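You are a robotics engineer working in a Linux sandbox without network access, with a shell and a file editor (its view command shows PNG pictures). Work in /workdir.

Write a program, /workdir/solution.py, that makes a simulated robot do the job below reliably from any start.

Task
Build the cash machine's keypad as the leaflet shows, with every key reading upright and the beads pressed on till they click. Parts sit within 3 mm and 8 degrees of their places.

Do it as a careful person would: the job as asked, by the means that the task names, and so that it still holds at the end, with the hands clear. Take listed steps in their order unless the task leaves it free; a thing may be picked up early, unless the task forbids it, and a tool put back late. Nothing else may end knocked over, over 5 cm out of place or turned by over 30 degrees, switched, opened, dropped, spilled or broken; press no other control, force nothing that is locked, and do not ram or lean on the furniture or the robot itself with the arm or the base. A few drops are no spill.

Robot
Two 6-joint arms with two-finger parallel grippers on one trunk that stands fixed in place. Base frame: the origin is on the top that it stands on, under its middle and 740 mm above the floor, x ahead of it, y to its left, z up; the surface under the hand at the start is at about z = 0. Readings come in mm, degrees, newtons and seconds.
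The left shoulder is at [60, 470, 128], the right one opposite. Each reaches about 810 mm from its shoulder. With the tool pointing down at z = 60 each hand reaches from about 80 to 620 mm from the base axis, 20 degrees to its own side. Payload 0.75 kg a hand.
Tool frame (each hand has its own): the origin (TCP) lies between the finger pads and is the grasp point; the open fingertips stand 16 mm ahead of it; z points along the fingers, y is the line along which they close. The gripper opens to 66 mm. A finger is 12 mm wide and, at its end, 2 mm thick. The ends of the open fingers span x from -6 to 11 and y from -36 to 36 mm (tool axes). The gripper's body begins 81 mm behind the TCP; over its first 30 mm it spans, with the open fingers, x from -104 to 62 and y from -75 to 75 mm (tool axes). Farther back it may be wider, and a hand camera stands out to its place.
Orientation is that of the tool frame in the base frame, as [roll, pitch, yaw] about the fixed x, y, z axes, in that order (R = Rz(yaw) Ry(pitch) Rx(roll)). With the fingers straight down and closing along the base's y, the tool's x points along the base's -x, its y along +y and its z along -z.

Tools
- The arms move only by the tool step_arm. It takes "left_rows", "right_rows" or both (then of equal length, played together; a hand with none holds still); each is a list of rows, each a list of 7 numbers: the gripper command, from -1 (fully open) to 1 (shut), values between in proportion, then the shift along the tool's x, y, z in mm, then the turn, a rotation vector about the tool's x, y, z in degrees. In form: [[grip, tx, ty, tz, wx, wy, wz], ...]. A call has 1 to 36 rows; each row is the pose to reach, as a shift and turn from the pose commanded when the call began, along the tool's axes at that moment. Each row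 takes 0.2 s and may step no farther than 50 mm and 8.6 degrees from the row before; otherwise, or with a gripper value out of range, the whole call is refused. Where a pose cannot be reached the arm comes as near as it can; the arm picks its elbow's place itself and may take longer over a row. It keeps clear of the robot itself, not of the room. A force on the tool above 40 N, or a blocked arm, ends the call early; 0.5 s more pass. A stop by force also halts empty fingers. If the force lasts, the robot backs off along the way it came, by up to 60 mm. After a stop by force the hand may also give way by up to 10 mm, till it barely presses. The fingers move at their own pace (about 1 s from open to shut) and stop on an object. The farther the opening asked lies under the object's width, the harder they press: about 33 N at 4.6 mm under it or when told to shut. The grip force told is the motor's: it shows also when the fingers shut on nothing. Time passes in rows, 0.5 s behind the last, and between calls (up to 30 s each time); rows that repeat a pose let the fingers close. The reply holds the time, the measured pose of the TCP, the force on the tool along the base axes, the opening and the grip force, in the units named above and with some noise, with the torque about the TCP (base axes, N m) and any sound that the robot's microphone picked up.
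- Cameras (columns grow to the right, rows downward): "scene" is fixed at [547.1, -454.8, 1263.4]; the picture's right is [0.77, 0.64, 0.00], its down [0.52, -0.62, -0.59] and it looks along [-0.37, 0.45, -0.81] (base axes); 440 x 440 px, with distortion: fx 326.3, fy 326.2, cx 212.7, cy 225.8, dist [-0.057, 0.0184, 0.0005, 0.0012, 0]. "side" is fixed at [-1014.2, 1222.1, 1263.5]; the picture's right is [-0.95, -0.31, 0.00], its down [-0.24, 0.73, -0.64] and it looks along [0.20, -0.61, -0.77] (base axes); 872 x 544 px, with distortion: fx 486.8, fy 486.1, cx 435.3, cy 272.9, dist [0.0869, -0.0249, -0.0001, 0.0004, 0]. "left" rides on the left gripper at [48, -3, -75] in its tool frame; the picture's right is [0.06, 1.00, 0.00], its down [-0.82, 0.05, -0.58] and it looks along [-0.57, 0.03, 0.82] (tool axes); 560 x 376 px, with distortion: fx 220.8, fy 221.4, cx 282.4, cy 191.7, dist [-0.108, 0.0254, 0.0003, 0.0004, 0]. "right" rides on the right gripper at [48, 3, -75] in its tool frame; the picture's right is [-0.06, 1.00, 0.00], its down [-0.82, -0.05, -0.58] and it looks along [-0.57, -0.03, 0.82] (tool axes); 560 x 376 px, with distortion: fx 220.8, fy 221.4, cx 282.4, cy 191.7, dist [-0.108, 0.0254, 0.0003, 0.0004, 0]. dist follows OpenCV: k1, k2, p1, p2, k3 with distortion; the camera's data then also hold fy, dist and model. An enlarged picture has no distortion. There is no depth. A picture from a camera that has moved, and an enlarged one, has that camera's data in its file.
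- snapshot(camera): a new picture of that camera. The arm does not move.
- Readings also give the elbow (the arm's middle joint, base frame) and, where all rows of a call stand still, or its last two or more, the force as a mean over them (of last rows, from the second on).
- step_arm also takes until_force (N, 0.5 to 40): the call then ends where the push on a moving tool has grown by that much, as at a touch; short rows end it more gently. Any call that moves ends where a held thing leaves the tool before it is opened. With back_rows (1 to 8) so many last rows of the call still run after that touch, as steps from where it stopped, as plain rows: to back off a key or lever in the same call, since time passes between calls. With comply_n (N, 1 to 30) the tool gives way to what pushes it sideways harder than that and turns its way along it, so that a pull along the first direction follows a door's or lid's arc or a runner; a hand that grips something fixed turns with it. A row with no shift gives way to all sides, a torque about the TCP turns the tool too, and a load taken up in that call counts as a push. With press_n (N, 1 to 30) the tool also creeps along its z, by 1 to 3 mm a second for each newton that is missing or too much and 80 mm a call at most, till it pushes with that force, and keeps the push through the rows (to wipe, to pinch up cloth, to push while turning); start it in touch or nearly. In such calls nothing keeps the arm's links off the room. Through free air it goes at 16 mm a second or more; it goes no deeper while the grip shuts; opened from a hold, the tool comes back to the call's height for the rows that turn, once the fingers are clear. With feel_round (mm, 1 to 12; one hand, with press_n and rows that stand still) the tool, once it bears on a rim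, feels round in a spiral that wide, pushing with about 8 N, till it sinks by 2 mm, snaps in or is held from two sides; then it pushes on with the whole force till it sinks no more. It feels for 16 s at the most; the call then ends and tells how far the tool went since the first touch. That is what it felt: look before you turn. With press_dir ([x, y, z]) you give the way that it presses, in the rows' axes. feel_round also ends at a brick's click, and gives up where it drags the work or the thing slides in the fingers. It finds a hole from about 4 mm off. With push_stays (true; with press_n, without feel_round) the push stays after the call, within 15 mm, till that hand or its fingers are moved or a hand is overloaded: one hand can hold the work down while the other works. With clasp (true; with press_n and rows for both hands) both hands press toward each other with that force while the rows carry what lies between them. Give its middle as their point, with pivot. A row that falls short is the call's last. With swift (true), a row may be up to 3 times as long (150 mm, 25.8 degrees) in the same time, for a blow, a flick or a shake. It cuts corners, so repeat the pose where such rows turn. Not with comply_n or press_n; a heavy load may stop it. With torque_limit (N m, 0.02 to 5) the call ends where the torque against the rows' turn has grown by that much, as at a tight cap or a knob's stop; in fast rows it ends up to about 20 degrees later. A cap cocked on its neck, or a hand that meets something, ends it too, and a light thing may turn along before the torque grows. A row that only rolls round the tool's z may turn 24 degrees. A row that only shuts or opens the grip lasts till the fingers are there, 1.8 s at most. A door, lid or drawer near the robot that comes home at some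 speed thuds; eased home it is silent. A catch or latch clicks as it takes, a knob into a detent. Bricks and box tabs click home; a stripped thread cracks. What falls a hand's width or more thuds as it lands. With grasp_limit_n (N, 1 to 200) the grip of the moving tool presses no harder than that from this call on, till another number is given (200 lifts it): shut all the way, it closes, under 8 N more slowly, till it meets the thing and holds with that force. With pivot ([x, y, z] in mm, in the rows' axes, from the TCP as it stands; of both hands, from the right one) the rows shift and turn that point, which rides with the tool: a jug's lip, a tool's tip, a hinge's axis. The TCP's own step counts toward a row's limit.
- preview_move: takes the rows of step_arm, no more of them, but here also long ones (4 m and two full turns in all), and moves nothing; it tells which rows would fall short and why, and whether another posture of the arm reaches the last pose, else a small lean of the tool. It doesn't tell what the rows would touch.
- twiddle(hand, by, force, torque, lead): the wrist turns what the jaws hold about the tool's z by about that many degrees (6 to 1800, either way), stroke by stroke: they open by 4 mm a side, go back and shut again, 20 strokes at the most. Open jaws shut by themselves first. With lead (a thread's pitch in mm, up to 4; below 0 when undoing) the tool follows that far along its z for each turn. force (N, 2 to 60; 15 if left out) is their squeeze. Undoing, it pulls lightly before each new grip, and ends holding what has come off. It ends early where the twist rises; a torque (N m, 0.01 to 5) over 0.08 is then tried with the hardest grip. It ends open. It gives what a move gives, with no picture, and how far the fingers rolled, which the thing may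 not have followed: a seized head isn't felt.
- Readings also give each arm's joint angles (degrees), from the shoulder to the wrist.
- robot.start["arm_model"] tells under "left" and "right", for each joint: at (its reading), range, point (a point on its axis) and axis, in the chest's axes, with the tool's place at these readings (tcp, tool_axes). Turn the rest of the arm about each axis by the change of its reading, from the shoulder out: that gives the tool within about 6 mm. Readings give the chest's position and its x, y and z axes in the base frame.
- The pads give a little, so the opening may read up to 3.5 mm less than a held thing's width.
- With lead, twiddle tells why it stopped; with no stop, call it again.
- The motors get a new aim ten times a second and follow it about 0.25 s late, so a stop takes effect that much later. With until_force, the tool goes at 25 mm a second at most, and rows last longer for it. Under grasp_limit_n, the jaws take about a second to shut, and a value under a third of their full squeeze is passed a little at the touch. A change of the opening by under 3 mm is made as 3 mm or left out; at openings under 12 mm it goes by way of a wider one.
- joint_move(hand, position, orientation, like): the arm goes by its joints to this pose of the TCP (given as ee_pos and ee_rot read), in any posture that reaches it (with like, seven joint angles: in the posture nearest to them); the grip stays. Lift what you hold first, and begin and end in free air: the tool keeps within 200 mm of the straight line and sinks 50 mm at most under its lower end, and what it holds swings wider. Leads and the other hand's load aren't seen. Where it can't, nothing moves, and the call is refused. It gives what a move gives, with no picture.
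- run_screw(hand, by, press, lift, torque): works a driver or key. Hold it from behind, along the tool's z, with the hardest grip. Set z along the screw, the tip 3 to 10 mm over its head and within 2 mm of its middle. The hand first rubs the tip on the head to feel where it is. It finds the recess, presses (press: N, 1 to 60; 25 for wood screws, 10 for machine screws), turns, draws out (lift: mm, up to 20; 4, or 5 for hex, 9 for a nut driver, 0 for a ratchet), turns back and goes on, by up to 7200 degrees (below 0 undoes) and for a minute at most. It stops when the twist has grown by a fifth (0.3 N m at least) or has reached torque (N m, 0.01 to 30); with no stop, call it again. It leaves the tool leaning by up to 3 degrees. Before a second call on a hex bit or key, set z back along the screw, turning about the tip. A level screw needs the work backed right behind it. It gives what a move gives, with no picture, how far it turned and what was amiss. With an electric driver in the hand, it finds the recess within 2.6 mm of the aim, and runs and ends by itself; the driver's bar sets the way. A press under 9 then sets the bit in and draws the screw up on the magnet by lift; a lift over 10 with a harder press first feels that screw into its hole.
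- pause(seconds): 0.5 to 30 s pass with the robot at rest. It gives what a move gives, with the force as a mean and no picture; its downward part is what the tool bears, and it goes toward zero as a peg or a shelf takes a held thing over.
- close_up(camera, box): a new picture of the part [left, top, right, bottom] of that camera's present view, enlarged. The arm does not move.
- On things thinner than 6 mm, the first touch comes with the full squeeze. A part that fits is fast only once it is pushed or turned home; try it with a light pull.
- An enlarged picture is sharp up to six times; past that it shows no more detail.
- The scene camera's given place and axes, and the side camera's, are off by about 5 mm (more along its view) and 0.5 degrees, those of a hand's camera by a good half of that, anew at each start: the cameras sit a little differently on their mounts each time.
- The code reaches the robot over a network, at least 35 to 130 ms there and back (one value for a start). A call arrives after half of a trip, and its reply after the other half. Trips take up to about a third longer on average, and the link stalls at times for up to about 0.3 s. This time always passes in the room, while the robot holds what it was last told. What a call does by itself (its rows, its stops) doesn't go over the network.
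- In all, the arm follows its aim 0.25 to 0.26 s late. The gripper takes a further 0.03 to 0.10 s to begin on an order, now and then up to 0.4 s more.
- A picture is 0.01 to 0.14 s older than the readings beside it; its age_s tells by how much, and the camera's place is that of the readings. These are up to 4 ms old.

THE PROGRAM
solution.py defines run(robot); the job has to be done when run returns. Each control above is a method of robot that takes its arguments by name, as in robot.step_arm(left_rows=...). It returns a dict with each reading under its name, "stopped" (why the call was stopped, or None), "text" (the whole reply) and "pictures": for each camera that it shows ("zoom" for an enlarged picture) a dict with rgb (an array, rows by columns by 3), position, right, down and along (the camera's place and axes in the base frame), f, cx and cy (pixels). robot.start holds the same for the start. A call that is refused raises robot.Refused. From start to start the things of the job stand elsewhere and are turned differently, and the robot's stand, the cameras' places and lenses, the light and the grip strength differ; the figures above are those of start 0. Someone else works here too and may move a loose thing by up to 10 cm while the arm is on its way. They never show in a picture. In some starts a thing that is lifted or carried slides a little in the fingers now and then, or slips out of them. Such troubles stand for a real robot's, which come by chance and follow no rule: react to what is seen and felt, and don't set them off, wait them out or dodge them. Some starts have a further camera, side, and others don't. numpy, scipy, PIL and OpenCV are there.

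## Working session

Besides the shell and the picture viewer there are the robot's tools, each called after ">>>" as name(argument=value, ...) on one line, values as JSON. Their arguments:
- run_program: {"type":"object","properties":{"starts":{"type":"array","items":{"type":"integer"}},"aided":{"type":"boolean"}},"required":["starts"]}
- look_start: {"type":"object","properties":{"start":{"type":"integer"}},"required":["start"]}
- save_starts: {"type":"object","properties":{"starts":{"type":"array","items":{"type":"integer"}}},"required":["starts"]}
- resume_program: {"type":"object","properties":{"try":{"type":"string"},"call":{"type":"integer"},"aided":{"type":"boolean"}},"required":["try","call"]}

Start 0 reads:
time: 0.0
left_ee_pos: [342.7, 391.0, 277.8]
left_ee_rot: [179.7, -0.7, 179.9]
left_ft_force: [0.2, -0.1, 0.3]
left_wrist_torque: [-0.03, -0.01, 0.02]
left_gripper_width: 65.9
left_grasp_force: 0.0
left_joint angles: [15.7, -11.3, 0.0, 93.0, -0.1, 99.1, 15.5]
left_elbow: [59.0, 469.9, 434.1]
right_ee_pos: [395.6, -468.9, 203.4]
right_ee_rot: [179.9, -0.8, -179.9]
right_ft_force: [-0.2, 0.2, -0.1]
right_wrist_torque: [0.0, 0.03, -0.01]
right_gripper_width: 65.9
right_grasp_force: 0.1
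right_joint angles: [0.1, -3.7, 0.0, 99.2, 0.1, 85.4, 0.0]
right_elbow: [100.0, -470.2, 431.1]
chest position: [-0.1, -0.2, 128.0]
chest axes: [[1.0, 0.0, 0.0], [0.0, 1.0, 0.0], [0.0, 0.0, 1.0]]
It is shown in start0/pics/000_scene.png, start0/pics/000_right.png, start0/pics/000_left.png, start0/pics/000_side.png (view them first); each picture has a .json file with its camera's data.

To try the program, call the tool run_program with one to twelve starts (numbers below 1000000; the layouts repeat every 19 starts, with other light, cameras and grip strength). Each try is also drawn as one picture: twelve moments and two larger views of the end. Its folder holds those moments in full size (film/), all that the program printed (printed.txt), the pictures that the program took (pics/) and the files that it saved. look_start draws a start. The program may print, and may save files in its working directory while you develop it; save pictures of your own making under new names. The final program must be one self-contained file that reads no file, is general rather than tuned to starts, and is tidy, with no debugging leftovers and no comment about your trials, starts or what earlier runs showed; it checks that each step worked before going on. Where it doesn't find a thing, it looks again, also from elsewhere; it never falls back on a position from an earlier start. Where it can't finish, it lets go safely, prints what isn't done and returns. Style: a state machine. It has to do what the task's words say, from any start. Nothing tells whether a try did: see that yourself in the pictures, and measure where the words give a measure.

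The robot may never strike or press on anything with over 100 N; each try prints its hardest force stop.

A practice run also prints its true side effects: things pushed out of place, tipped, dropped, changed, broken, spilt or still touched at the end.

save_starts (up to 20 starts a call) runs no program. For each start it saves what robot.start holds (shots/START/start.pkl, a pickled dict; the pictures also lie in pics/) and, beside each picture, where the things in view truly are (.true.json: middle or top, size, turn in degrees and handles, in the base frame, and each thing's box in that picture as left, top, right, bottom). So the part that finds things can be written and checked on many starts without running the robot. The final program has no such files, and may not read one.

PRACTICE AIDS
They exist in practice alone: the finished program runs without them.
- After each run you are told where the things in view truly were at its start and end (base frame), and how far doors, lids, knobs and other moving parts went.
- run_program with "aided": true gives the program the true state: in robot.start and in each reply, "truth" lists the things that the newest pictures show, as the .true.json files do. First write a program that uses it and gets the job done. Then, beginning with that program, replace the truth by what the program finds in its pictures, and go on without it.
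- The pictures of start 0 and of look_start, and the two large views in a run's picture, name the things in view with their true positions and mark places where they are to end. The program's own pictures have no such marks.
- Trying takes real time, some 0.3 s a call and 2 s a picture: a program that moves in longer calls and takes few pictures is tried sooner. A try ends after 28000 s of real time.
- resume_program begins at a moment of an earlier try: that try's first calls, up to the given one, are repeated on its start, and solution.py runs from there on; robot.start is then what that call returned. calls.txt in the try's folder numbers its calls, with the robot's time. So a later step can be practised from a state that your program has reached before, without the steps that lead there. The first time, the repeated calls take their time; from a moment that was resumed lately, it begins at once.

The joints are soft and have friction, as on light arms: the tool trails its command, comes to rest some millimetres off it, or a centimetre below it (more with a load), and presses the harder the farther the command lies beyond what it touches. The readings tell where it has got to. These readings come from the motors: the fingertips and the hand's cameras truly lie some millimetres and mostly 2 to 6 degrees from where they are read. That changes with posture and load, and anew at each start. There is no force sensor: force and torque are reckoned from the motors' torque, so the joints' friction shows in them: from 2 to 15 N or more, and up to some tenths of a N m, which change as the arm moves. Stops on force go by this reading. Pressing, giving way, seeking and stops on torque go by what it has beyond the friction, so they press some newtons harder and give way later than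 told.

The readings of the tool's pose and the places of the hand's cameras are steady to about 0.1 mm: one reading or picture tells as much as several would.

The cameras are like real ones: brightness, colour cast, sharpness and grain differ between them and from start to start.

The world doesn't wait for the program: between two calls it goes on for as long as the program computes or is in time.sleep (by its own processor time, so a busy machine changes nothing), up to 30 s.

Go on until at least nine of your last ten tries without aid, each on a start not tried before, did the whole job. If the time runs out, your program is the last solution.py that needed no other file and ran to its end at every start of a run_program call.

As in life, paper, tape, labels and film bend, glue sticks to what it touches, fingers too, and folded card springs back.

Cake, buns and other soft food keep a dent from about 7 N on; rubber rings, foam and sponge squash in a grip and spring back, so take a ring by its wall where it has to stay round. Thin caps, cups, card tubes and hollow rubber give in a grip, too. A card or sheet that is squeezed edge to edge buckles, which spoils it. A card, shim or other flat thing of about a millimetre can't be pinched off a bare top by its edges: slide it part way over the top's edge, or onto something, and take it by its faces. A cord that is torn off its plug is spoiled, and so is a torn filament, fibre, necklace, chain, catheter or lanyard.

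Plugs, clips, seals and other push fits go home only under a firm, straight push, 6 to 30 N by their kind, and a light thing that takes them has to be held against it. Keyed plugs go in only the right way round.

```bash
cd /workdir; ls -laR . | head -60; cat start0/pics/*.json; nproc; free -g; python3 -c "import cv2, scipy, numpy; print(cv2.__version__, scipy.__version__, numpy.__version__)"; pip list 2>/dev/null
```

```text
.:
total 16
drwxr-xr-x  4 agent agent 4096 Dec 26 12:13 .
drwxr-xr-x 22 root  root  4096 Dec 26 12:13 ..
drwxr-xr-x  2 agent agent 4096 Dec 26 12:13 pics
drwxr-xr-x  3 agent agent 4096 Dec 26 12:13 start0

./pics:
total 8
drwxr-xr-x 2 agent agent 4096 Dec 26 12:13 .
drwxr-xr-x 4 agent agent 4096 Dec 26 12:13 ..

./start0:
total 12
drwxr-xr-x 3 agent agent 4096 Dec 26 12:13 .
drwxr-xr-x 4 agent agent 4096 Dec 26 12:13 ..
drwxr-xr-x 2 agent agent 4096 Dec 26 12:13 pics

./start0/pics:
total 1484
drwxr-xr-x 2 agent agent   4096 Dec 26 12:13 .
drwxr-xr-x 3 agent agent   4096 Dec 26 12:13 ..
-rw-r--r-- 1 agent agent    271 Jan  1  1970 000_left.json
-rw-r--r-- 1 agent agent 297601 Jan  1  1970 000_left.png
-rw-r--r-- 1 agent agent    273 Jan  1  1970 000_right.json
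-rw-r--r-- 1 agent agent 298739 Jan  1  1970 000_right.png
-rw-r--r-- 1 agent agent    271 Jan  1  1970 000_scene.json
-rw-r--r-- 1 agent agent 304415 Jan  1  1970 000_scene.png
-rw-r--r-- 1 agent agent    277 Jan  1  1970 000_side.json
-rw-r--r-- 1 agent agent 586521 Jan  1  1970 000_side.png
{"position": [295.6, 389.2, 352.6], "right": [-0.058, 0.9983, 0.0057], "down": [0.8229, 0.0445, 0.5665], "along": [0.5653, 0.0376, -0.8241], "f": 220.8, "cx": 282.4, "cy": 191.7, "fy": 221.4, "dist": [-0.108, 0.0254, 0.0003, 0.0004, 0], "model": "radial", "age_s": 0.042}{"position": [348.8, -466.0, 279.4], "right": [0.0593, 0.9983, 0.0011], "down": [0.8238, -0.0495, 0.5646], "along": [0.5637, -0.0326, -0.8254], "f": 220.8, "cx": 282.4, "cy": 191.7, "fy": 221.4, "dist": [-0.108, 0.0254, 0.0003, 0.0004, 0], "model": "radial", "age_s": 0.03}{"position": [547.1, -454.8, 1263.4], "right": [0.7712, 0.6366, 0.0], "down": [0.5158, -0.6249, -0.586], "along": [-0.373, 0.4519, -0.8103], "f": 326.3, "cx": 212.7, "cy": 225.8, "fy": 326.2, "dist": [-0.057, 0.0184, 0.0005, 0.0012, 0], "model": "radial", "age_s": 0.032}{"position": [-1014.2, 1222.1, 1263.5], "right": [-0.9514, -0.3079, 0.0], "down": [-0.2371, 0.7326, -0.6381], "along": [0.1965, -0.6071, -0.77], "f": 486.8, "cx": 435.3, "cy": 272.9, "fy": 486.1, "dist": [0.0869, -0.0249, -0.0001, 0.0004, 0], "model": "radial", "age_s": 0.038}2
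               total        used        free      shared  buff/cache   available
Mem:               3           0           3           0           0           3
Swap:              0           0           0
4.12.0 1.16.1 2.3.5
```

View /workdir/start0/pics/000_scene.png

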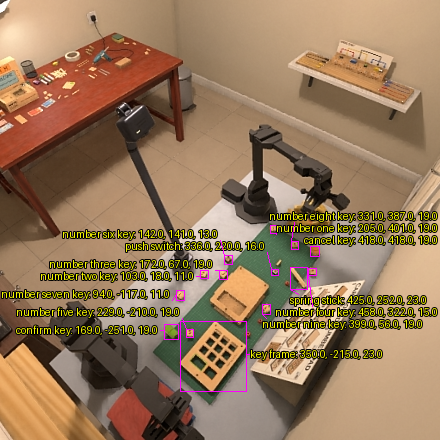

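View /workdir/start0/pics/000_right.png

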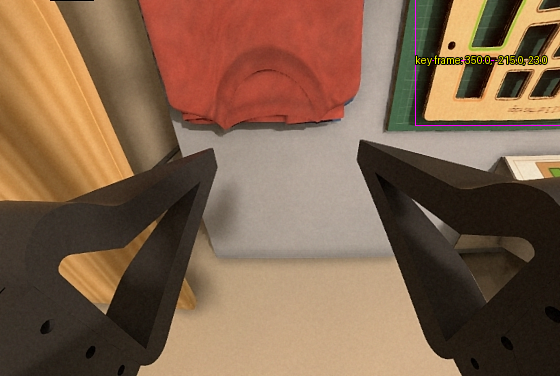

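View /workdir/start0/pics/000_left.png

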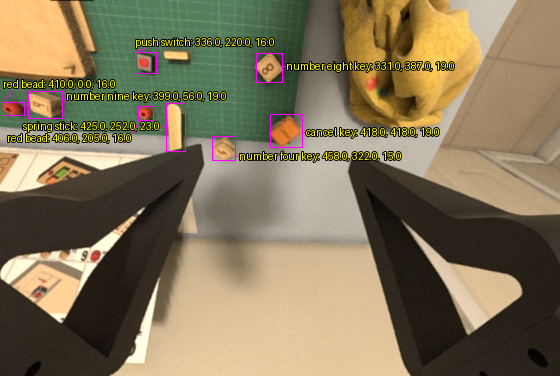

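View /workdir/start0/pics/000_side.png

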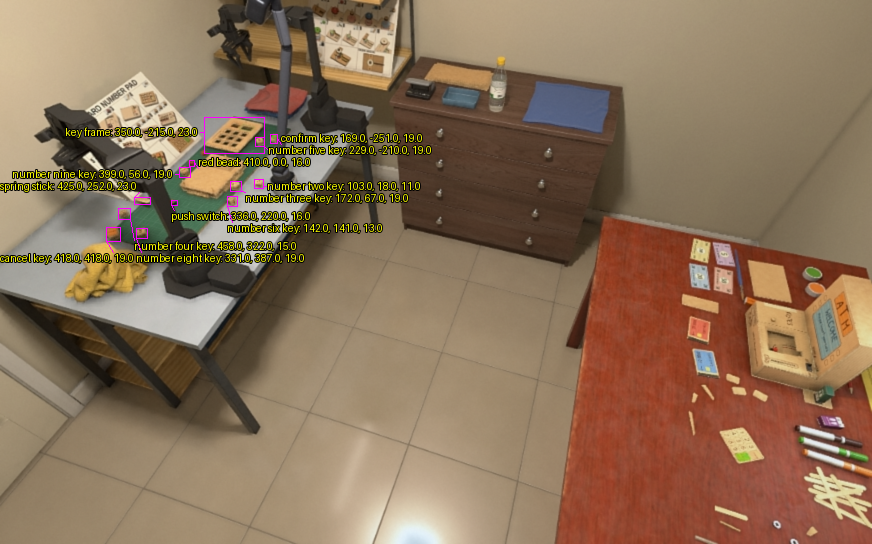

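>>> save_starts(starts=[0,1,2,3,4,5,6,7,8,9,10,11,12,13,14,15,16,17,18])

```text
shots/0: start.pkl, pics/000_scene.true.json, pics/000_right.true.json, pics/000_left.true.json, pics/000_side.true.json
shots/1: start.pkl, pics/000_scene.true.json, pics/000_right.true.json, pics/000_left.true.json, pics/000_side.true.json
shots/2: start.pkl, pics/000_scene.true.json, pics/000_right.true.json, pics/000_left.true.json, pics/000_side.true.json
shots/3: start.pkl, pics/000_scene.true.json, pics/000_right.true.json, pics/000_left.true.json, pics/000_side.true.json
start 4: the simulator could not run this start; take another
shots/5: start.pkl, pics/000_scene.true.json, pics/000_right.true.json, pics/000_left.true.json, pics/000_side.true.json
shots/6: start.pkl, pics/000_scene.true.json, pics/000_right.true.json, pics/000_left.true.json, pics/000_side.true.json
start 7: the simulator could not run this start; take another
shots/8: start.pkl, pics/000_scene.true.json, pics/000_right.true.json, pics/000_left.true.json, pics/000_side.true.json
start 9: the simulator could not run this start; take another
shots/10: start.pkl, pics/000_scene.true.json, pics/000_right.true.json, pics/000_left.true.json, pics/000_side.true.json
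start 11: the simulator could not run this start; take another
start 12: the simulator could not run this start; take another
shots/13: start.pkl, pics/000_scene.true.json, pics/000_right.true.json, pics/000_left.true.json, pics/000_side.true.json
shots/14: start.pkl, pics/000_scene.true.json, pics/000_right.true.json, pics/000_left.true.json, pics/000_side.true.json
shots/15: start.pkl, pics/000_scene.true.json, pics/000_right.true.json, pics/000_left.true.json, pics/000_side.true.json
shots/16: start.pkl, pics/000_scene.true.json, pics/000_right.true.json, pics/000_left.true.json, pics/000_side.true.json
start 17: the simulator could not run this start; take another
shots/18: start.pkl, pics/000_scene.true.json, pics/000_right.true.json, pics/000_left.true.json, pics/000_side.true.json
```

```bash
cd /workdir; cat shots/0/pics/000_scene.true.json; echo; python3 -c "
import pickle
d=pickle.load(open('shots/0/start.pkl','rb'))
for k,v in d.items():
    if k=='pictures':
        for c,p in v.items(): print(c,{a:(b if a!='rgb' else b.shape) for a,b in p.items()})
    else: print(k,':',v)
"
```

```text
{"time_s": 0.0, "things": [{"name": "push switch", "centre": [336.0, 220.0, 16.0], "size": [20.0, 20.0, 15.0], "yaw": -101.0, "tilt": 0, "foot_top_z": [8.0, 23.0], "box": [271, 269, 278, 275]}, {"name": "spring stick", "centre": [425.0, 252.0, 23.0], "size": [18.0, 97.0, 17.0], "yaw": -102.0, "tilt": 18, "foot_top_z": [0.0, 47.0], "box": [290, 267, 307, 289]}, {"name": "key frame", "centre": [350.0, -215.0, 23.0], "size": [204.0, 152.0, 6.0], "yaw": -90.0, "tilt": 0, "foot_top_z": [20.0, 26.0], "box": [180, 321, 246, 391]}, {"name": "number one key", "centre": [205.0, 401.0, 19.0], "size": [26.0, 26.0, 21.0], "yaw": 33.0, "tilt": 0, "foot_top_z": [8.0, 29.0], "box": [270, 225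, 276, 233]}, {"name": "number two key", "centre": [103.0, 18.0, 11.0], "size": [26.0, 26.0, 21.0], "yaw": -165.0, "tilt": 0, "foot_top_z": [0.0, 21.0], "box": [200, 270, 208, 278]}, {"name": "number three key", "centre": [172.0, 67.0, 19.0], "size": [26.0, 26.0, 21.0], "yaw": 1.0, "tilt": 0, "foot_top_z": [8.0, 29.0], "box": [219, 270, 227, 279]}, {"name": "number four key", "centre": [458.0, 322.0, 15.0], "size": [26.0, 26.0, 21.0], "yaw": 127.0, "tilt": 18, "foot_top_z": [-1.0, 31.0], "box": [308, 268, 316, 275]}, {"name": "number five key", "centre": [229.0, -210.0, 19.0], "size": [26.0, 26.0, 21.0], "yaw": 42.0, "tilt": 0, "foot_top_z": [8.0, 29.0], "box": [186, 329, 193, 337]}, {"name": "number six key", "centre": [142.0, 141.0, 13.0], "size": [26.0, 26.0, 21.0], "yaw": 78.0, "tilt": 90, "foot_top_z": [0.0, 26.0], "box": [224, 255, 232, 264]}, {"name": "number seven key", "centre": [94.0, -117.0, 11.0], "size": [26.0, 26.0, 21.0], "yaw": -172.0, "tilt": 0, "foot_top_z": [0.0, 21.0], "box": [176, 290, 184, 300]}, {"name": "number eight key", "centre": [331.0, 387.0, 19.0], "size": [26.0, 26.0, 21.0], "yaw": -135.0, "tilt": 0, "foot_top_z": [8.0, 29.0], "box": [291, 241, 298, 249]}, {"name": "number nine key", "centre": [399.0, 56.0, 19.0], "size": [26.0, 26.0, 21.0], "yaw": 159.0, "tilt": 0, "foot_top_z": [8.0, 29.0], "box": [262, 304, 270, 314]}, {"name": "cancel key", "centre": [418.0, 418.0, 19.0], "size": [30.0, 40.0, 21.0], "yaw": 44.0, "tilt": 0, "foot_top_z": [8.0, 29.0], "box": [310, 246, 319, 256]}, {"name": "confirm key", "centre": [169.0, -251.0, 19.0], "size": [30.0, 52.0, 21.0], "yaw": 87.0, "tilt": 0, "foot_top_z": [8.0, 29.0], "box": [164, 324, 178, 339]}, {"name": "red bead", "centre": [406.0, 205.0, 16.0], "size": [17.0, 17.0, 15.0], "yaw": 13.0, "tilt":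 0, "foot_top_z": [8.0, 23.0]}, {"name": "red bead", "centre": [410.0, 0.0, 16.0], "size": [17.0, 17.0, 15.0], "yaw": 53.0, "tilt": 0, "foot_top_z": [8.0, 23.0]}]}
stopped : None
text : time: 0.0
left_ee_pos: [342.7, 391.0, 277.8]
left_ee_rot: [179.7, -0.7, 179.9]
left_ft_force: [0.2, -0.1, 0.3]
left_wrist_torque: [-0.03, -0.01, 0.02]
left_gripper_width: 65.9
left_grasp_force: 0.0
left_joint angles: [15.7, -11.3, 0.0, 93.0, -0.1, 99.1, 15.5]
left_elbow: [59.0, 469.9, 434.1]
right_ee_pos: [395.6, -468.9, 203.4]
right_ee_rot: [179.9, -0.8, -179.9]
right_ft_force: [-0.2, 0.2, -0.1]
right_wrist_torque: [0.0, 0.03, -0.01]
right_gripper_width: 65.9
right_grasp_force: 0.1
right_joint angles: [0.1, -3.7, 0.0, 99.2, 0.1, 85.4, 0.0]
right_elbow: [100.0, -470.2, 431.1]
chest position: [-0.1, -0.2, 128.0]
chest axes: [[1.0, 0.0, 0.0], [0.0, 1.0, 0.0], [0.0, 0.0, 1.0]]
time : 0.0
left_ee_pos : [342.7, 391.0, 277.8]
left_ee_rot : [179.7, -0.7, 179.9]
left_ft_force : [0.2, -0.1, 0.3]
left_wrist_torque : [-0.03, -0.01, 0.02]
left_gripper_width : 65.9
left_grasp_force : 0.0
left_joint angles : [15.7, -11.3, 0.0, 93.0, -0.1, 99.1, 15.5]
left_elbow : [59.0, 469.9, 434.1]
right_ee_pos : [395.6, -468.9, 203.4]
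right_ee_rot : [179.9, -0.8, -179.9]
right_ft_force : [-0.2, 0.2, -0.1]
right_wrist_torque : [0.0, 0.03, -0.01]
right_gripper_width : 65.9
right_grasp_force : 0.1
right_joint angles : [0.1, -3.7, 0.0, 99.2, 0.1, 85.4, 0.0]
right_elbow : [100.0, -470.2, 431.1]
chest position : [-0.1, -0.2, 128.0]
chest axes : [[1.0, 0.0, 0.0], [0.0, 1.0, 0.0], [0.0, 0.0, 1.0]]
scene {'position': array([ 547.1, -454.8, 1263.4]), 'right': array([0.7712, 0.6366, 0.    ]), 'down': array([ 0.5158, -0.6249, -0.586 ]), 'along': array([-0.373 ,  0.4519, -0.8103]), 'f': 326.3, 'cx': 212.7, 'cy': 225.8, 'fy': 326.2, 'dist': array([-0.057 ,  0.0184,  0.0005,  0.0012,  0.    ]), 'model': 'radial', 'age_s': 0.032, 'rgb': (440, 440, 3)}
right {'position': array([ 348.8, -466. ,  279.4]), 'right': array([0.0593, 0.9983, 0.0011]), 'down': array([ 0.8238, -0.0495,  0.5646]), 'along': array([ 0.5637, -0.0326, -0.8254]), 'f': 220.8, 'cx': 282.4, 'cy': 191.7, 'fy': 221.4, 'dist': array([-0.108 ,  0.0254,  0.0003,  0.0004,  0.    ]), 'model': 'radial', 'age_s': 0.03, 'rgb': (376, 560, 3)}
left {'position': array([295.6, 389.2, 352.6]), 'right': array([-0.058 ,  0.9983,  0.0057]), 'down': array([0.8229, 0.0445, 0.5665]), 'along': array([ 0.5653,  0.0376, -0.8241]), 'f': 220.8, 'cx': 282.4, 'cy': 191.7, 'fy': 221.4, 'dist': array([-0.108 ,  0.0254,  0.0003,  0.0004,  0.    ]), 'model': 'radial', 'age_s': 0.042, 'rgb': (376, 560, 3)}
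side {'position': array([-1014.2,  1222.1,  1263.5]), 'right': array([-0.9514, -0.3079,  0.    ]), 'down': array([-0.2371,  0.7326, -0.6381]), 'along': array([ 0.1965, -0.6071, -0.77  ]), 'f': 486.8, 'cx': 435.3, 'cy': 272.9, 'fy': 486.1, 'dist': array([ 0.0869, -0.0249, -0.0001,  0.0004,  0.    ]), 'model': 'radial', 'age_s': 0.038, 'rgb': (544, 872, 3)}
arm_model : {'left': {'at': [15.65, -11.33, 0.0, 93.01, -0.07, 99.1, 15.54], 'range': [[-175.0, 175.0], [-104.0, 70.0], [0.0, 0.0], [2.0, 178.0], [-175.0, 175.0], [-105.0, 126.0], [-175.0, 175.0]], 'point': [[60.0, 470.0, -48.0], [60.0, 470.0, 0.0], [60.0, 470.0, 0.0], [59.5, 470.2, 305.9], [250.0, 416.8, 334.8], [345.3, 390.1, 349.3], [344.0, 390.6, 244.6]], 'axis': [[0.0, 0.0, -1.0], [0.2698, 0.9629, 0.0], [0.0, 0.0, 0.0], [0.2698, 0.9629, 0.0], [-0.9528, 0.267, -0.1448], [0.2697, 0.963, 0.0012], [0.0127, -0.0048, 0.9999]], 'slides': [False, False, False, False, False, False, False], 'tcp': [342.8, 391.0, 149.6], 'tool_axes': [[-0.9999, 0.001, 0.012], [0.0011, 1.0, 0.0048], [-0.012, 0.0048, -0.9999]]}, 'right': {'at': [0.13, -3.75, 0.0, 99.16, 0.1, 85.42, 0.0], 'range': [[-175.0, 175.0], [-104.0, 70.0], [0.0, 0.0], [2.0, 178.0], [-175.0, 175.0], [-105.0, 126.0], [-175.0, 175.0]], 'point': [[60.0, -470.0, -48.0], [60.0, -470.0, 0.0], [60.0, -470.0, 0.0], [99.8, -469.9, 303.3], [298.9, -469.5, 284.4], [398.5, -469.3, 275.0], [397.0, -469.1, 170.3]], 'axis': [[0.0, 0.0, 1.0], [-0.0022, 1.0, 0.0], [0.0, 0.0, 0.0], [-0.0022, 1.0, 0.0], [0.9955, 0.0022, -0.0942], [-0.002, 1.0, 0.0018], [-0.0145, 0.0017, -0.9999]], 'slides': [False, False, False, False, False, False, False], 'tcp': [395.7, -468.9, 75.3], 'tool_axes': [[-0.9999, -0.0012, 0.0137], [-0.0012, 1.0, 0.0017], [-0.0137, 0.0017, -0.9999]]}}
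```

```bash
cd /workdir; python3 -c "
import json,glob,pickle
for s in [0,1,2,3,5,6,8,10,13,14,15,16,18]:
    print('== start',s)
    d=pickle.load(open(f'shots/{s}/start.pkl','rb'))
    print(d['left_ee_pos'],d['right_ee_pos'],d['chest position'],[ (c,p['rgb'].shape,p['position'].tolist(),p['f']) for c,p in d['pictures'].items()])
    th={}
    for f in glob.glob(f'shots/{s}/pics/*.true.json'):
        for t in json.load(open(f))['things']:
            th[(t['name'],tuple(t['centre']))]=t
    for k in sorted(th):
        t=th[k]; print('  ',t['name'],t['centre'],t['size'],t['yaw'],t['tilt'],t['foot_top_z'],{a:b for a,b in t.items() if a not in('name','centre','size','yaw','tilt','foot_top_z','box')})
"
```

```text
== start 0
[342.7, 391.0, 277.8] [395.6, -468.9, 203.4] [-0.1, -0.2, 128.0] [('scene', (440, 440, 3), [547.1, -454.8, 1263.4], 326.3), ('right', (376, 560, 3), [348.8, -466.0, 279.4], 220.8), ('left', (376, 560, 3), [295.6, 389.2, 352.6], 220.8), ('side', (544, 872, 3), [-1014.2, 1222.1, 1263.5], 486.8)]
   cancel key [418.0, 418.0, 19.0] [30.0, 40.0, 21.0] 44.0 0 [8.0, 29.0] {}
   confirm key [169.0, -251.0, 19.0] [30.0, 52.0, 21.0] 87.0 0 [8.0, 29.0] {}
   key frame [350.0, -215.0, 23.0] [204.0, 152.0, 6.0] -90.0 0 [20.0, 26.0] {}
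   number eight key [331.0, 387.0, 19.0] [26.0, 26.0, 21.0] -135.0 0 [8.0, 29.0] {}
   number five key [229.0, -210.0, 19.0] [26.0, 26.0, 21.0] 42.0 0 [8.0, 29.0] {}
   number four key [458.0, 322.0, 15.0] [26.0, 26.0, 21.0] 127.0 18 [-1.0, 31.0] {}
   number nine key [399.0, 56.0, 19.0] [26.0, 26.0, 21.0] 159.0 0 [8.0, 29.0] {}
   number one key [205.0, 401.0, 19.0] [26.0, 26.0, 21.0] 33.0 0 [8.0, 29.0] {}
   number seven key [94.0, -117.0, 11.0] [26.0, 26.0, 21.0] -172.0 0 [0.0, 21.0] {}
   number six key [142.0, 141.0, 13.0] [26.0, 26.0, 21.0] 78.0 90 [0.0, 26.0] {}
   number three key [172.0, 67.0, 19.0] [26.0, 26.0, 21.0] 1.0 0 [8.0, 29.0] {}
   number two key [103.0, 18.0, 11.0] [26.0, 26.0, 21.0] -165.0 0 [0.0, 21.0] {}
   push switch [336.0, 220.0, 16.0] [20.0, 20.0, 15.0] -101.0 0 [8.0, 23.0] {}
   red bead [406.0, 205.0, 16.0] [17.0, 17.0, 15.0] 13.0 0 [8.0, 23.0] {}
   red bead [410.0, 0.0, 16.0] [17.0, 17.0, 15.0] 53.0 0 [8.0, 23.0] {}
   spring stick [425.0, 252.0, 23.0] [18.0, 97.0, 17.0] -102.0 18 [0.0, 47.0] {}
== start 1
[298.9, 189.4, 262.3] [336.7, -103.4, 223.7] [0.1, -0.1, 128.2] [('scene', (440, 440, 3), [622.4, -520.9, 1191.6], 311.1), ('right', (376, 560, 3), [290.3, -99.9, 299.5], 220.8), ('left', (376, 560, 3), [253.1, 184.5, 336.9], 220.8), ('side', (544, 872, 3), [-646.9, 1784.5, 938.7], 534.3)]
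   cancel key [483.0, 154.0, 19.0] [30.0, 40.0, 21.0] 96.0 0 [8.0, 29.0] {}
   confirm key [247.0, -455.0, 19.0] [30.0, 52.0, 21.0] -45.0 0 [8.0, 29.0] {}
   key frame [400.0, -365.0, 23.0] [204.0, 152.0, 6.0] -90.0 0 [20.0, 26.0] {}
   number eight key [482.0, 245.0, 19.0] [26.0, 26.0, 21.0] -81.0 0 [8.0, 29.0] {}
   number five key [270.0, -385.0, 19.0] [26.0, 26.0, 21.0] -87.0 0 [8.0, 29.0] {}
   number four key [367.0, 255.0, 19.0] [26.0, 26.0, 21.0] 55.0 0 [8.0, 29.0] {}
   number nine key [372.0, 23.0, 19.0] [26.0, 26.0, 21.0] 52.0 0 [8.0, 29.0] {}
   number one key [218.0, 310.0, 11.0] [26.0, 26.0, 21.0] 123.0 0 [0.0, 21.0] {}
   number seven key [219.0, -225.0, 19.0] [26.0, 26.0, 21.0] 2.0 0 [8.0, 29.0] {}
   number six key [490.0, 203.0, 19.0] [26.0, 26.0, 21.0] 95.0 0 [8.0, 29.0] {}
   number three key [281.0, 46.0, 19.0] [26.0, 26.0, 21.0] 78.0 0 [8.0, 29.0] {}
   number two key [93.0, -155.0, 11.0] [26.0, 26.0, 21.0] 162.0 0 [0.0, 21.0] {}
   push switch [357.0, 93.0, 16.0] [20.0, 20.0, 15.0] -67.0 0 [8.0, 23.0] {}
   red bead [446.0, -55.0, 16.0] [17.0, 17.0, 15.0] -77.0 0 [8.0, 23.0] {}
   red bead [504.0, -189.0, 8.0] [17.0, 17.0, 15.0] -104.0 90 [-3.0, 19.0] {}
   spring stick [487.0, 47.0, 16.0] [18.0, 97.0, 17.0] -4.0 0 [8.0, 25.0] {}
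== start 2
[309.6, 169.6, 249.7] [285.3, -45.5, 268.4] [-0.1, 0.1, 127.9] [('scene', (440, 440, 3), [-92.8, -5.8, 647.6], 244.9), ('right', (376, 560, 3), [237.9, -41.7, 344.1], 220.8), ('left', (376, 560, 3), [261.5, 166.7, 324.3], 220.8), ('side', (544, 872, 3), [431.7, 713.0, 1237.8], 483.0)]
   cancel key [443.0, 273.0, 19.0] [30.0, 40.0, 21.0] 52.0 0 [8.0, 29.0] {}
   confirm key [229.0, -424.0, 19.0] [30.0, 52.0, 21.0] 71.0 0 [8.0, 29.0] {}
   key frame [350.0, -315.0, 23.0] [204.0, 152.0, 6.0] -90.0 0 [20.0, 26.0] {}
   number eight key [360.0, 377.0, 11.0] [26.0, 26.0, 21.0] -18.0 0 [0.0, 21.0] {}
   number five key [144.0, -329.0, 13.0] [26.0, 26.0, 21.0] -104.0 90 [0.0, 26.0] {}
   number four key [276.0, 356.0, 13.0] [26.0, 26.0, 21.0] 159.0 90 [0.0, 26.0] {}
   number nine key [459.0, 148.0, 14.0] [26.0, 26.0, 21.0] -98.0 22 [0.0, 29.0] {}
   number one key [287.0, 205.0, 19.0] [26.0, 26.0, 21.0] 48.0 0 [8.0, 29.0] {}
   number seven key [142.0, -220.0, 13.0] [26.0, 26.0, 21.0] -106.0 90 [0.0, 26.0] {}
   number six key [138.0, 233.0, 13.0] [26.0, 26.0, 21.0] -87.0 90 [0.0, 26.0] {}
   number three key [275.0, 74.0, 19.0] [26.0, 26.0, 21.0] 90.0 0 [8.0, 29.0] {}
   number two key [88.0, -91.0, 11.0] [26.0, 26.0, 21.0] 79.0 0 [0.0, 21.0] {}
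   push switch [429.0, 1.0, 16.0] [20.0, 20.0, 15.0] 124.0 0 [8.0, 23.0] {}
   red bead [415.0, -141.0, 16.0] [17.0, 17.0, 15.0] -44.0 0 [8.0, 23.0] {}
   red bead [454.0, -189.0, 8.0] [17.0, 17.0, 15.0] -128.0 0 [0.0, 15.0] {}
   spring stick [342.0, 183.0, 16.0] [18.0, 97.0, 17.0] -174.0 0 [8.0, 25.0] {}
== start 3
[340.5, 92.1, 261.4] [329.4, -124.8, 224.3] [0.1, -0.0, 127.9] [('scene', (440, 440, 3), [413.5, -959.6, 1086.1], 303.9), ('right', (376, 560, 3), [282.5, -121.7, 300.2], 220.8), ('left', (376, 560, 3), [292.3, 87.3, 335.7], 220.8), ('side', (544, 872, 3), [-1148.8, 1490.0, 1281.7], 617.0)]
   cancel key [211.0, -52.0, 18.0] [30.0, 40.0, 21.0] 87.0 25 [-1.0, 36.0] {}
   confirm key [233.0, -433.0, 19.0] [30.0, 52.0, 21.0] 78.0 0 [8.0, 29.0] {}
   key frame [400.0, -365.0, 23.0] [204.0, 152.0, 6.0] -90.0 0 [20.0, 26.0] {}
   number eight key [346.0, 184.0, 19.0] [26.0, 26.0, 21.0] 133.0 0 [8.0, 29.0] {}
   number five key [270.0, -385.0, 19.0] [26.0, 26.0, 21.0] -87.0 0 [8.0, 29.0] {}
   number four key [438.0, 179.0, 19.0] [26.0, 26.0, 21.0] -139.0 0 [8.0, 29.0] {}
   number nine key [373.0, 70.0, 19.0] [26.0, 26.0, 21.0] 84.0 0 [8.0, 29.0] {}
   number one key [518.0, 147.0, 13.0] [26.0, 26.0, 21.0] 160.0 90 [0.0, 26.0] {}
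   number seven key [139.0, -182.0, 11.0] [26.0, 26.0, 21.0] 50.0 0 [0.0, 21.0] {}
   number six key [269.0, 164.0, 19.0] [26.0, 26.0, 21.0] 20.0 0 [8.0, 29.0] {}
   number three key [220.0, 55.0, 19.0] [26.0, 26.0, 21.0] -172.0 0 [8.0, 29.0] {}
   number two key [138.0, -241.0, 11.0] [26.0, 26.0, 21.0] -2.0 0 [0.0, 21.0] {}
   push switch [458.0, -4.0, 16.0] [20.0, 20.0, 15.0] -109.0 0 [8.0, 23.0] {}
   red bead [444.0, -128.0, 16.0] [17.0, 17.0, 15.0] -139.0 0 [8.0, 23.0] {}
   red bead [514.0, -114.0, 8.0] [17.0, 17.0, 15.0] -96.0 90 [-3.0, 19.0] {}
   spring stick [406.0, 115.0, 16.0] [18.0, 97.0, 17.0] -90.0 0 [8.0, 25.0] {}
== start 5
[335.2, 108.2, 223.8] [329.4, -125.0, 224.0] [0.0, -0.0, 127.9] [('scene', (440, 440, 3), [-1208.6, -810.0, 1409.5], 259.9), ('right', (376, 560, 3), [282.5, -121.2, 299.7], 220.8), ('left', (376, 560, 3), [289.2, 105.6, 298.6], 220.8), ('side', (544, 872, 3), [376.2, -679.8, 1273.8], 438.0)]
   cancel key [243.0, 109.0, 19.0] [30.0, 40.0, 21.0] -74.0 0 [8.0, 29.0] {}
   confirm key [188.0, -395.0, 19.0] [30.0, 52.0, 21.0] 144.0 0 [8.0, 29.0] {}
   key frame [350.0, -315.0, 23.0] [204.0, 152.0, 6.0] -90.0 0 [20.0, 26.0] {}
   number eight key [156.0, 0.0, 15.0] [26.0, 26.0, 21.0] -82.0 27 [-1.0, 31.0] {}
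   number five key [151.0, -300.0, 14.0] [26.0, 26.0, 21.0] 10.0 23 [0.0, 29.0] {}
   number four key [153.0, 127.0, 15.0] [26.0, 26.0, 21.0] 25.0 38 [-1.0, 32.0] {}
   number nine key [300.0, 85.0, 19.0] [26.0, 26.0, 21.0] 158.0 0 [8.0, 29.0] {}
   number one key [400.0, 285.0, 19.0] [26.0, 26.0, 21.0] -136.0 0 [8.0, 29.0] {}
   number seven key [210.0, -275.0, 19.0] [26.0, 26.0, 21.0] -82.0 0 [8.0, 29.0] {}
   number six key [237.0, 343.0, 15.0] [26.0, 26.0, 21.0] -162.0 26 [-1.0, 30.0] {}
   number three key [283.0, 167.0, 19.0] [26.0, 26.0, 21.0] -7.0 0 [8.0, 29.0] {}
   number two key [78.0, -99.0, 11.0] [26.0, 26.0, 21.0] -121.0 0 [0.0, 21.0] {}
   push switch [384.0, -131.0, 16.0] [20.0, 20.0, 15.0] -120.0 0 [8.0, 23.0] {}
   red bead [391.0, -184.0, 16.0] [17.0, 17.0, 15.0] -122.0 0 [8.0, 23.0] {}
   red bead [457.0, -88.0, 8.0] [17.0, 17.0, 15.0] -110.0 0 [0.0, 15.0] {}
   spring stick [450.0, 130.0, 15.0] [18.0, 97.0, 17.0] -56.0 90 [0.0, 30.0] {}
== start 6
[290.5, 301.2, 329.9] [395.6, -469.2, 203.7] [0.0, -0.0, 128.0] [('scene', (440, 440, 3), [380.0, -507.4, 1384.4], 313.5), ('right', (376, 560, 3), [349.1, -465.9, 279.8], 220.8), ('left', (376, 560, 3), [244.8, 298.3, 405.0], 220.8), ('side', (544, 872, 3), [-450.6, 1131.8, 1384.7], 440.3)]
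   cancel key [438.0, 353.0, 19.0] [30.0, 40.0, 21.0] 101.0 0 [8.0, 29.0] {}
   confirm key [190.0, -362.0, 19.0] [30.0, 52.0, 21.0] -140.0 0 [8.0, 29.0] {}
   key frame [350.0, -265.0, 23.0] [204.0, 152.0, 6.0] -90.0 0 [20.0, 26.0] {}
   number eight key [364.0, 394.0, 15.0] [26.0, 26.0, 21.0] 110.0 26 [-1.0, 30.0] {}
   number five key [233.0, -278.0, 19.0] [26.0, 26.0, 21.0] -60.0 0 [8.0, 29.0] {}
   number four key [151.0, 150.0, 15.0] [26.0, 26.0, 21.0] -161.0 25 [-1.0, 30.0] {}
   number nine key [290.0, 155.0, 19.0] [26.0, 26.0, 21.0] -76.0 0 [8.0, 29.0] {}
   number one key [287.0, 374.0, 19.0] [26.0, 26.0, 21.0] -84.0 0 [8.0, 29.0] {}
   number seven key [122.0, -129.0, 11.0] [26.0, 26.0, 21.0] -148.0 0 [0.0, 21.0] {}
   number six key [149.0, 215.0, 14.0] [26.0, 26.0, 21.0] -38.0 16 [-1.0, 29.0] {}
   number three key [228.0, 391.0, 16.0] [26.0, 26.0, 21.0] 155.0 30 [-1.0, 32.0] {}
   number two key [154.0, -227.0, 15.0] [26.0, 26.0, 21.0] -90.0 25 [-1.0, 30.0] {}
   push switch [359.0, 163.0, 16.0] [20.0, 20.0, 15.0] -92.0 0 [8.0, 23.0] {}
   red bead [441.0, 187.0, 16.0] [17.0, 17.0, 15.0] 173.0 0 [8.0, 23.0] {}
   red bead [444.0, -8.0, 16.0] [17.0, 17.0, 15.0] -30.0 0 [8.0, 23.0] {}
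   spring stick [357.0, 215.0, 16.0] [18.0, 97.0, 17.0] -90.0 0 [8.0, 25.0] {}
== start 8
[366.0, 200.1, 224.4] [334.3, -112.7, 223.6] [-0.1, -0.1, 127.9] [('scene', (440, 440, 3), [-306.1, -997.1, 1442.8], 259.8), ('right', (376, 560, 3), [287.8, -109.4, 299.7], 220.8), ('left', (376, 560, 3), [319.6, 195.4, 299.2], 220.8), ('side', (544, 872, 3), [294.8, 569.2, 1442.6], 486.8)]
   cancel key [378.0, 245.0, 19.0] [30.0, 40.0, 21.0] 0.0 0 [8.0, 29.0] {}
   confirm key [209.0, -441.0, 17.0] [30.0, 52.0, 21.0] -81.0 16 [0.0, 35.0] {}
   key frame [400.0, -365.0, 23.0] [204.0, 152.0, 6.0] -90.0 0 [20.0, 26.0] {}
   number eight key [261.0, 238.0, 19.0] [26.0, 26.0, 21.0] 41.0 0 [8.0, 29.0] {}
   number five key [231.0, -346.0, 19.0] [26.0, 26.0, 21.0] -92.0 0 [8.0, 29.0] {}
   number four key [236.0, 129.0, 19.0] [26.0, 26.0, 21.0] 98.0 0 [8.0, 29.0] {}
   number nine key [520.0, -88.0, 13.0] [26.0, 26.0, 21.0] -12.0 90 [0.0, 26.0] {}
   number one key [325.0, 186.0, 19.0] [26.0, 26.0, 21.0] 82.0 0 [8.0, 29.0] {}
   number seven key [141.0, -304.0, 11.0] [26.0, 26.0, 21.0] 16.0 0 [0.0, 21.0] {}
   number six key [191.0, 52.0, 13.0] [26.0, 26.0, 21.0] 6.0 90 [0.0, 26.0] {}
   number three key [490.0, 217.0, 19.0] [26.0, 26.0, 21.0] -137.0 0 [8.0, 29.0] {}
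   number two key [252.0, -250.0, 19.0] [26.0, 26.0, 21.0] 68.0 0 [8.0, 29.0] {}
   push switch [509.0, 51.0, 11.0] [20.0, 20.0, 15.0] -163.0 25 [0.0, 22.0] {}
   red bead [465.0, -210.0, 16.0] [17.0, 17.0, 15.0] -167.0 0 [8.0, 23.0] {}
   red bead [508.0, -178.0, 8.0] [17.0, 17.0, 15.0] -148.0 0 [0.0, 15.0] {}
   spring stick [449.0, -13.0, 16.0] [18.0, 97.0, 17.0] -2.0 0 [8.0, 25.0] {}
== start 10
[324.7, 305.4, 283.5] [395.6, -470.6, 203.3] [0.0, -0.1, 128.0] [('scene', (440, 440, 3), [419.3, -664.0, 1313.4], 346.2), ('right', (376, 560, 3), [348.8, -467.5, 279.3], 220.8), ('left', (376, 560, 3), [277.1, 303.2, 358.4], 220.8), ('side', (544, 872, 3), [-1158.8, -761.0, 1461.7], 535.2)]
   cancel key [254.0, 405.0, 19.0] [30.0, 40.0, 21.0] 147.0 0 [8.0, 29.0] {}
   confirm key [248.0, -317.0, 19.0] [30.0, 52.0, 21.0] -128.0 0 [8.0, 29.0] {}
   key frame [400.0, -215.0, 23.0] [204.0, 152.0, 6.0] -90.0 0 [20.0, 26.0] {}
   number eight key [221.0, 319.0, 19.0] [26.0, 26.0, 21.0] -53.0 0 [8.0, 29.0] {}
   number five key [202.0, -221.0, 14.0] [26.0, 26.0, 21.0] -95.0 23 [0.0, 29.0] {}
   number four key [306.0, 293.0, 19.0] [26.0, 26.0, 21.0] 24.0 0 [8.0, 29.0] {}
   number nine key [520.0, 28.0, 13.0] [26.0, 26.0, 21.0] -8.0 90 [0.0, 26.0] {}
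   number one key [367.0, 425.0, 19.0] [26.0, 26.0, 21.0] 176.0 0 [8.0, 29.0] {}
   number seven key [150.0, -1.0, 11.0] [26.0, 26.0, 21.0] -28.0 0 [0.0, 21.0] {}
   number six key [312.0, 379.0, 19.0] [26.0, 26.0, 21.0] 99.0 0 [8.0, 29.0] {}
   number three key [273.0, 183.0, 19.0] [26.0, 26.0, 21.0] 38.0 0 [8.0, 29.0] {}
   number two key [282.0, -128.0, 19.0] [26.0, 26.0, 21.0] 68.0 0 [8.0, 29.0] {}
   push switch [513.0, 101.0, 10.0] [20.0, 20.0, 15.0] -106.0 90 [0.0, 20.0] {}
   red bead [433.0, -81.0, 16.0] [17.0, 17.0, 15.0] 135.0 0 [8.0, 23.0] {}
   red bead [504.0, -134.0, 8.0] [17.0, 17.0, 15.0] -3.0 0 [0.0, 15.0] {}
   spring stick [442.0, 194.0, 16.0] [18.0, 97.0, 17.0] -96.0 0 [8.0, 25.0] {}
== start 13
[303.8, 180.4, 275.6] [344.2, -75.1, 223.5] [0.0, 0.0, 128.0] [('scene', (440, 440, 3), [600.2, -37.2, 1335.9], 314.7), ('right', (376, 560, 3), [297.1, -71.9, 299.3], 220.8), ('left', (376, 560, 3), [255.4, 177.0, 350.4], 220.8), ('side', (544, 872, 3), [-951.1, 1028.0, 1336.1], 528.6)]
   cancel key [339.0, 189.0, 19.0] [30.0, 40.0, 21.0] -118.0 0 [8.0, 29.0] {}
   confirm key [210.0, -428.0, 17.0] [30.0, 52.0, 21.0] -86.0 17 [0.0, 35.0] {}
   key frame [400.0, -365.0, 23.0] [204.0, 152.0, 6.0] -90.0 0 [20.0, 26.0] {}
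   number eight key [233.0, 145.0, 19.0] [26.0, 26.0, 21.0] -86.0 0 [8.0, 29.0] {}
   number five key [199.0, -472.0, 11.0] [26.0, 26.0, 21.0] -87.0 0 [0.0, 21.0] {}
   number four key [504.0, 212.0, 16.0] [26.0, 26.0, 21.0] 52.0 22 [-1.0, 32.0] {}
   number nine key [479.0, 24.0, 19.0] [26.0, 26.0, 21.0] 59.0 0 [8.0, 29.0] {}
   number one key [314.0, 291.0, 15.0] [26.0, 26.0, 21.0] 34.0 20 [-1.0, 31.0] {}
   number seven key [200.0, -213.0, 14.0] [26.0, 26.0, 21.0] 51.0 16 [-1.0, 30.0] {}
   number six key [432.0, 253.0, 19.0] [26.0, 26.0, 21.0] -139.0 0 [8.0, 29.0] {}
   number three key [326.0, 126.0, 19.0] [26.0, 26.0, 21.0] 179.0 0 [8.0, 29.0] {}
   number two key [160.0, -334.0, 11.0] [26.0, 26.0, 21.0] 56.0 0 [0.0, 21.0] {}
   push switch [354.0, 42.0, 16.0] [20.0, 20.0, 15.0] -174.0 0 [8.0, 23.0] {}
   red bead [509.0, -63.0, 8.0] [17.0, 17.0, 15.0] 95.0 90 [-3.0, 19.0] {}
   red bead [510.0, -160.0, 8.0] [17.0, 17.0, 15.0] -178.0 0 [0.0, 15.0] {}
   spring stick [406.0, 115.0, 16.0] [18.0, 97.0, 17.0] -90.0 0 [8.0, 25.0] {}
== start 14
[316.3, 156.4, 224.8] [327.7, -130.1, 223.5] [-0.1, 0.1, 128.0] [('scene', (440, 440, 3), [564.9, 134.5, 1357.1], 317.6), ('right', (376, 560, 3), [280.6, -126.5, 299.4], 220.8), ('left', (376, 560, 3), [268.1, 154.0, 299.1], 220.8), ('side', (544, 872, 3), [-1201.3, -900.9, 1354.2], 503.4)]
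   cancel key [458.0, 287.0, 17.0] [30.0, 40.0, 21.0] -179.0 21 [0.0, 34.0] {}
   confirm key [207.0, -356.0, 17.0] [30.0, 52.0, 21.0] 147.0 16 [-1.0, 34.0] {}
   key frame [400.0, -365.0, 23.0] [204.0, 152.0, 6.0] -90.0 0 [20.0, 26.0] {}
   number eight key [198.0, 171.0, 14.0] [26.0, 26.0, 21.0] 117.0 18 [-1.0, 29.0] {}
   number five key [246.0, -455.0, 19.0] [26.0, 26.0, 21.0] 132.0 0 [8.0, 29.0] {}
   number four key [220.0, 79.0, 19.0] [26.0, 26.0, 21.0] 23.0 0 [8.0, 29.0] {}
   number nine key [441.0, -159.0, 19.0] [26.0, 26.0, 21.0] -96.0 0 [8.0, 29.0] {}
   number one key [325.0, 74.0, 19.0] [26.0, 26.0, 21.0] -177.0 0 [8.0, 29.0] {}
   number seven key [292.0, -252.0, 19.0] [26.0, 26.0, 21.0] 127.0 0 [8.0, 29.0] {}
   number six key [189.0, 118.0, 13.0] [26.0, 26.0, 21.0] 20.0 90 [0.0, 26.0] {}
   number three key [410.0, 183.0, 19.0] [26.0, 26.0, 21.0] 103.0 0 [8.0, 29.0] {}
   number two key [131.0, -216.0, 11.0] [26.0, 26.0, 21.0] -38.0 0 [0.0, 21.0] {}
   push switch [403.0, 34.0, 16.0] [20.0, 20.0, 15.0] -155.0 0 [8.0, 23.0] {}
   red bead [486.0, 29.0, 16.0] [17.0, 17.0, 15.0] 72.0 0 [8.0, 23.0] {}
   red bead [508.0, -51.0, 8.0] [17.0, 17.0, 15.0] -86.0 90 [-3.0, 19.0] {}
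   spring stick [469.0, 137.0, 16.0] [18.0, 97.0, 17.0] -177.0 0 [8.0, 25.0] {}
== start 15
[366.6, 315.7, 280.6] [284.3, -49.0, 255.8] [0.1, 0.0, 128.0] [('scene', (440, 440, 3), [-415.9, -967.1, 1467.7], 260.6), ('right', (376, 560, 3), [236.9, -45.2, 331.7], 220.8), ('left', (376, 560, 3), [319.1, 313.8, 355.6], 220.8), ('side', (544, 872, 3), [-1184.9, 1184.5, 1093.2], 504.2)]
   cancel key [298.0, 231.0, 19.0] [30.0, 40.0, 21.0] 130.0 0 [8.0, 29.0] {}
   confirm key [199.0, -373.0, 16.0] [30.0, 52.0, 21.0] -72.0 11 [0.0, 32.0] {}
   key frame [400.0, -315.0, 23.0] [204.0, 152.0, 6.0] -90.0 0 [20.0, 26.0] {}
   number eight key [219.0, 79.0, 19.0] [26.0, 26.0, 21.0] 60.0 0 [8.0, 29.0] {}
   number five key [327.0, -445.0, 19.0] [26.0, 26.0, 21.0] 167.0 0 [8.0, 29.0] {}
   number four key [389.0, 298.0, 19.0] [26.0, 26.0, 21.0] 102.0 0 [8.0, 29.0] {}
   number nine key [451.0, 117.0, 19.0] [26.0, 26.0, 21.0] 109.0 0 [8.0, 29.0] {}
   number one key [441.0, 303.0, 19.0] [26.0, 26.0, 21.0] -90.0 0 [8.0, 29.0] {}
   number seven key [201.0, -155.0, 11.0] [26.0, 26.0, 21.0] 90.0 0 [0.0, 21.0] {}
   number six key [297.0, 323.0, 19.0] [26.0, 26.0, 21.0] -146.0 0 [8.0, 29.0] {}
   number three key [228.0, 251.0, 19.0] [26.0, 26.0, 21.0] 129.0 0 [8.0, 29.0] {}
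   number two key [149.0, -125.0, 11.0] [26.0, 26.0, 21.0] -19.0 0 [0.0, 21.0] {}
   push switch [508.0, 143.0, 11.0] [20.0, 20.0, 15.0] -72.0 27 [0.0, 22.0] {}
   red bead [430.0, 51.0, 16.0] [17.0, 17.0, 15.0] 122.0 0 [8.0, 23.0] {}
   red bead [446.0, -88.0, 16.0] [17.0, 17.0, 15.0] -149.0 0 [8.0, 23.0] {}
   spring stick [406.0, 165.0, 16.0] [18.0, 97.0, 17.0] -90.0 0 [8.0, 25.0] {}
== start 16
[313.7, 162.7, 271.2] [336.2, -106.1, 223.6] [0.1, 0.1, 127.9] [('scene', (440, 440, 3), [566.5, -940.0, 836.2], 326.9), ('right', (376, 560, 3), [289.7, -102.1, 299.6], 220.8), ('left', (376, 560, 3), [268.5, 158.7, 345.6], 220.8), ('side', (544, 872, 3), [-699.8, -964.5, 1482.9], 506.7)]
   cancel key [455.0, 242.0, 16.0] [30.0, 40.0, 21.0] -61.0 15 [-1.0, 33.0] {}
   confirm key [229.0, -376.0, 19.0] [30.0, 52.0, 21.0] -23.0 0 [8.0, 29.0] {}
   key frame [350.0, -365.0, 23.0] [204.0, 152.0, 6.0] -90.0 0 [20.0, 26.0] {}
   number eight key [352.0, 213.0, 19.0] [26.0, 26.0, 21.0] -153.0 0 [8.0, 29.0] {}
   number five key [173.0, -398.0, 19.0] [26.0, 26.0, 21.0] 119.0 0 [8.0, 29.0] {}
   number four key [380.0, 125.0, 19.0] [26.0, 26.0, 21.0] 46.0 0 [8.0, 29.0] {}
   number nine key [291.0, 108.0, 19.0] [26.0, 26.0, 21.0] 165.0 0 [8.0, 29.0] {}
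   number one key [308.0, 295.0, 11.0] [26.0, 26.0, 21.0] 94.0 0 [0.0, 21.0] {}
   number seven key [120.0, -312.0, 11.0] [26.0, 26.0, 21.0] 88.0 0 [0.0, 21.0] {}
   number six key [365.0, 271.0, 19.0] [26.0, 26.0, 21.0] -23.0 0 [8.0, 29.0] {}
   number three key [435.0, 140.0, 19.0] [26.0, 26.0, 21.0] -89.0 0 [8.0, 29.0] {}
   number two key [97.0, -212.0, 11.0] [26.0, 26.0, 21.0] 75.0 0 [0.0, 21.0] {}
   push switch [358.0, 78.0, 16.0] [20.0, 20.0, 15.0] 46.0 0 [8.0, 23.0] {}
   red bead [297.0, -240.0, 16.0] [17.0, 17.0, 15.0] -92.0 0 [8.0, 23.0] {}
   red bead [427.0, -119.0, 16.0] [17.0, 17.0, 15.0] 138.0 0 [8.0, 23.0] {}
   spring stick [447.0, 54.0, 16.0] [18.0, 97.0, 17.0] 12.0 0 [8.0, 25.0] {}
== start 18
[271.5, 227.3, 331.7] [286.7, -35.4, 247.6] [0.1, -0.0, 127.9] [('scene', (440, 440, 3), [350.4, -460.5, 1440.3], 322.1), ('right', (376, 560, 3), [239.8, -31.4, 323.4], 220.8), ('left', (376, 560, 3), [225.7, 225.3, 406.2], 220.8), ('side', (544, 872, 3), [-377.4, 1082.4, 1440.5], 464.1)]
   cancel key [357.0, 269.0, 19.0] [30.0, 40.0, 21.0] 38.0 0 [8.0, 29.0] {}
   confirm key [248.0, -382.0, 19.0] [30.0, 52.0, 21.0] -109.0 0 [8.0, 29.0] {}
   key frame [400.0, -265.0, 23.0] [204.0, 152.0, 6.0] -90.0 0 [20.0, 26.0] {}
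   number eight key [493.0, 259.0, 19.0] [26.0, 26.0, 21.0] 136.0 0 [8.0, 29.0] {}
   number five key [241.0, -302.0, 19.0] [26.0, 26.0, 21.0] -93.0 0 [8.0, 29.0] {}
   number four key [480.0, 317.0, 19.0] [26.0, 26.0, 21.0] 31.0 0 [8.0, 29.0] {}
   number nine key [521.0, 20.0, 13.0] [26.0, 26.0, 21.0] 79.0 90 [0.0, 26.0] {}
   number one key [250.0, 167.0, 19.0] [26.0, 26.0, 21.0] -111.0 0 [8.0, 29.0] {}
   number seven key [140.0, -59.0, 11.0] [26.0, 26.0, 21.0] -58.0 0 [0.0, 21.0] {}
   number six key [305.0, 358.0, 19.0] [26.0, 26.0, 21.0] 81.0 0 [8.0, 29.0] {}
   number three key [277.0, 283.0, 19.0] [26.0, 26.0, 21.0] 65.0 0 [8.0, 29.0] {}
   number two key [216.0, -83.0, 19.0] [26.0, 26.0, 21.0] 136.0 0 [8.0, 29.0] {}
   push switch [508.0, -11.0, 11.0] [20.0, 20.0, 15.0] -83.0 24 [0.0, 22.0] {}
   red bead [440.0, 161.0, 16.0] [17.0, 17.0, 15.0] 118.0 0 [8.0, 23.0] {}
   red bead [487.0, 188.0, 16.0] [17.0, 17.0, 15.0] 0.0 0 [8.0, 23.0] {}
   spring stick [407.0, 215.0, 16.0] [18.0, 97.0, 17.0] -90.0 0 [8.0, 25.0] {}
```

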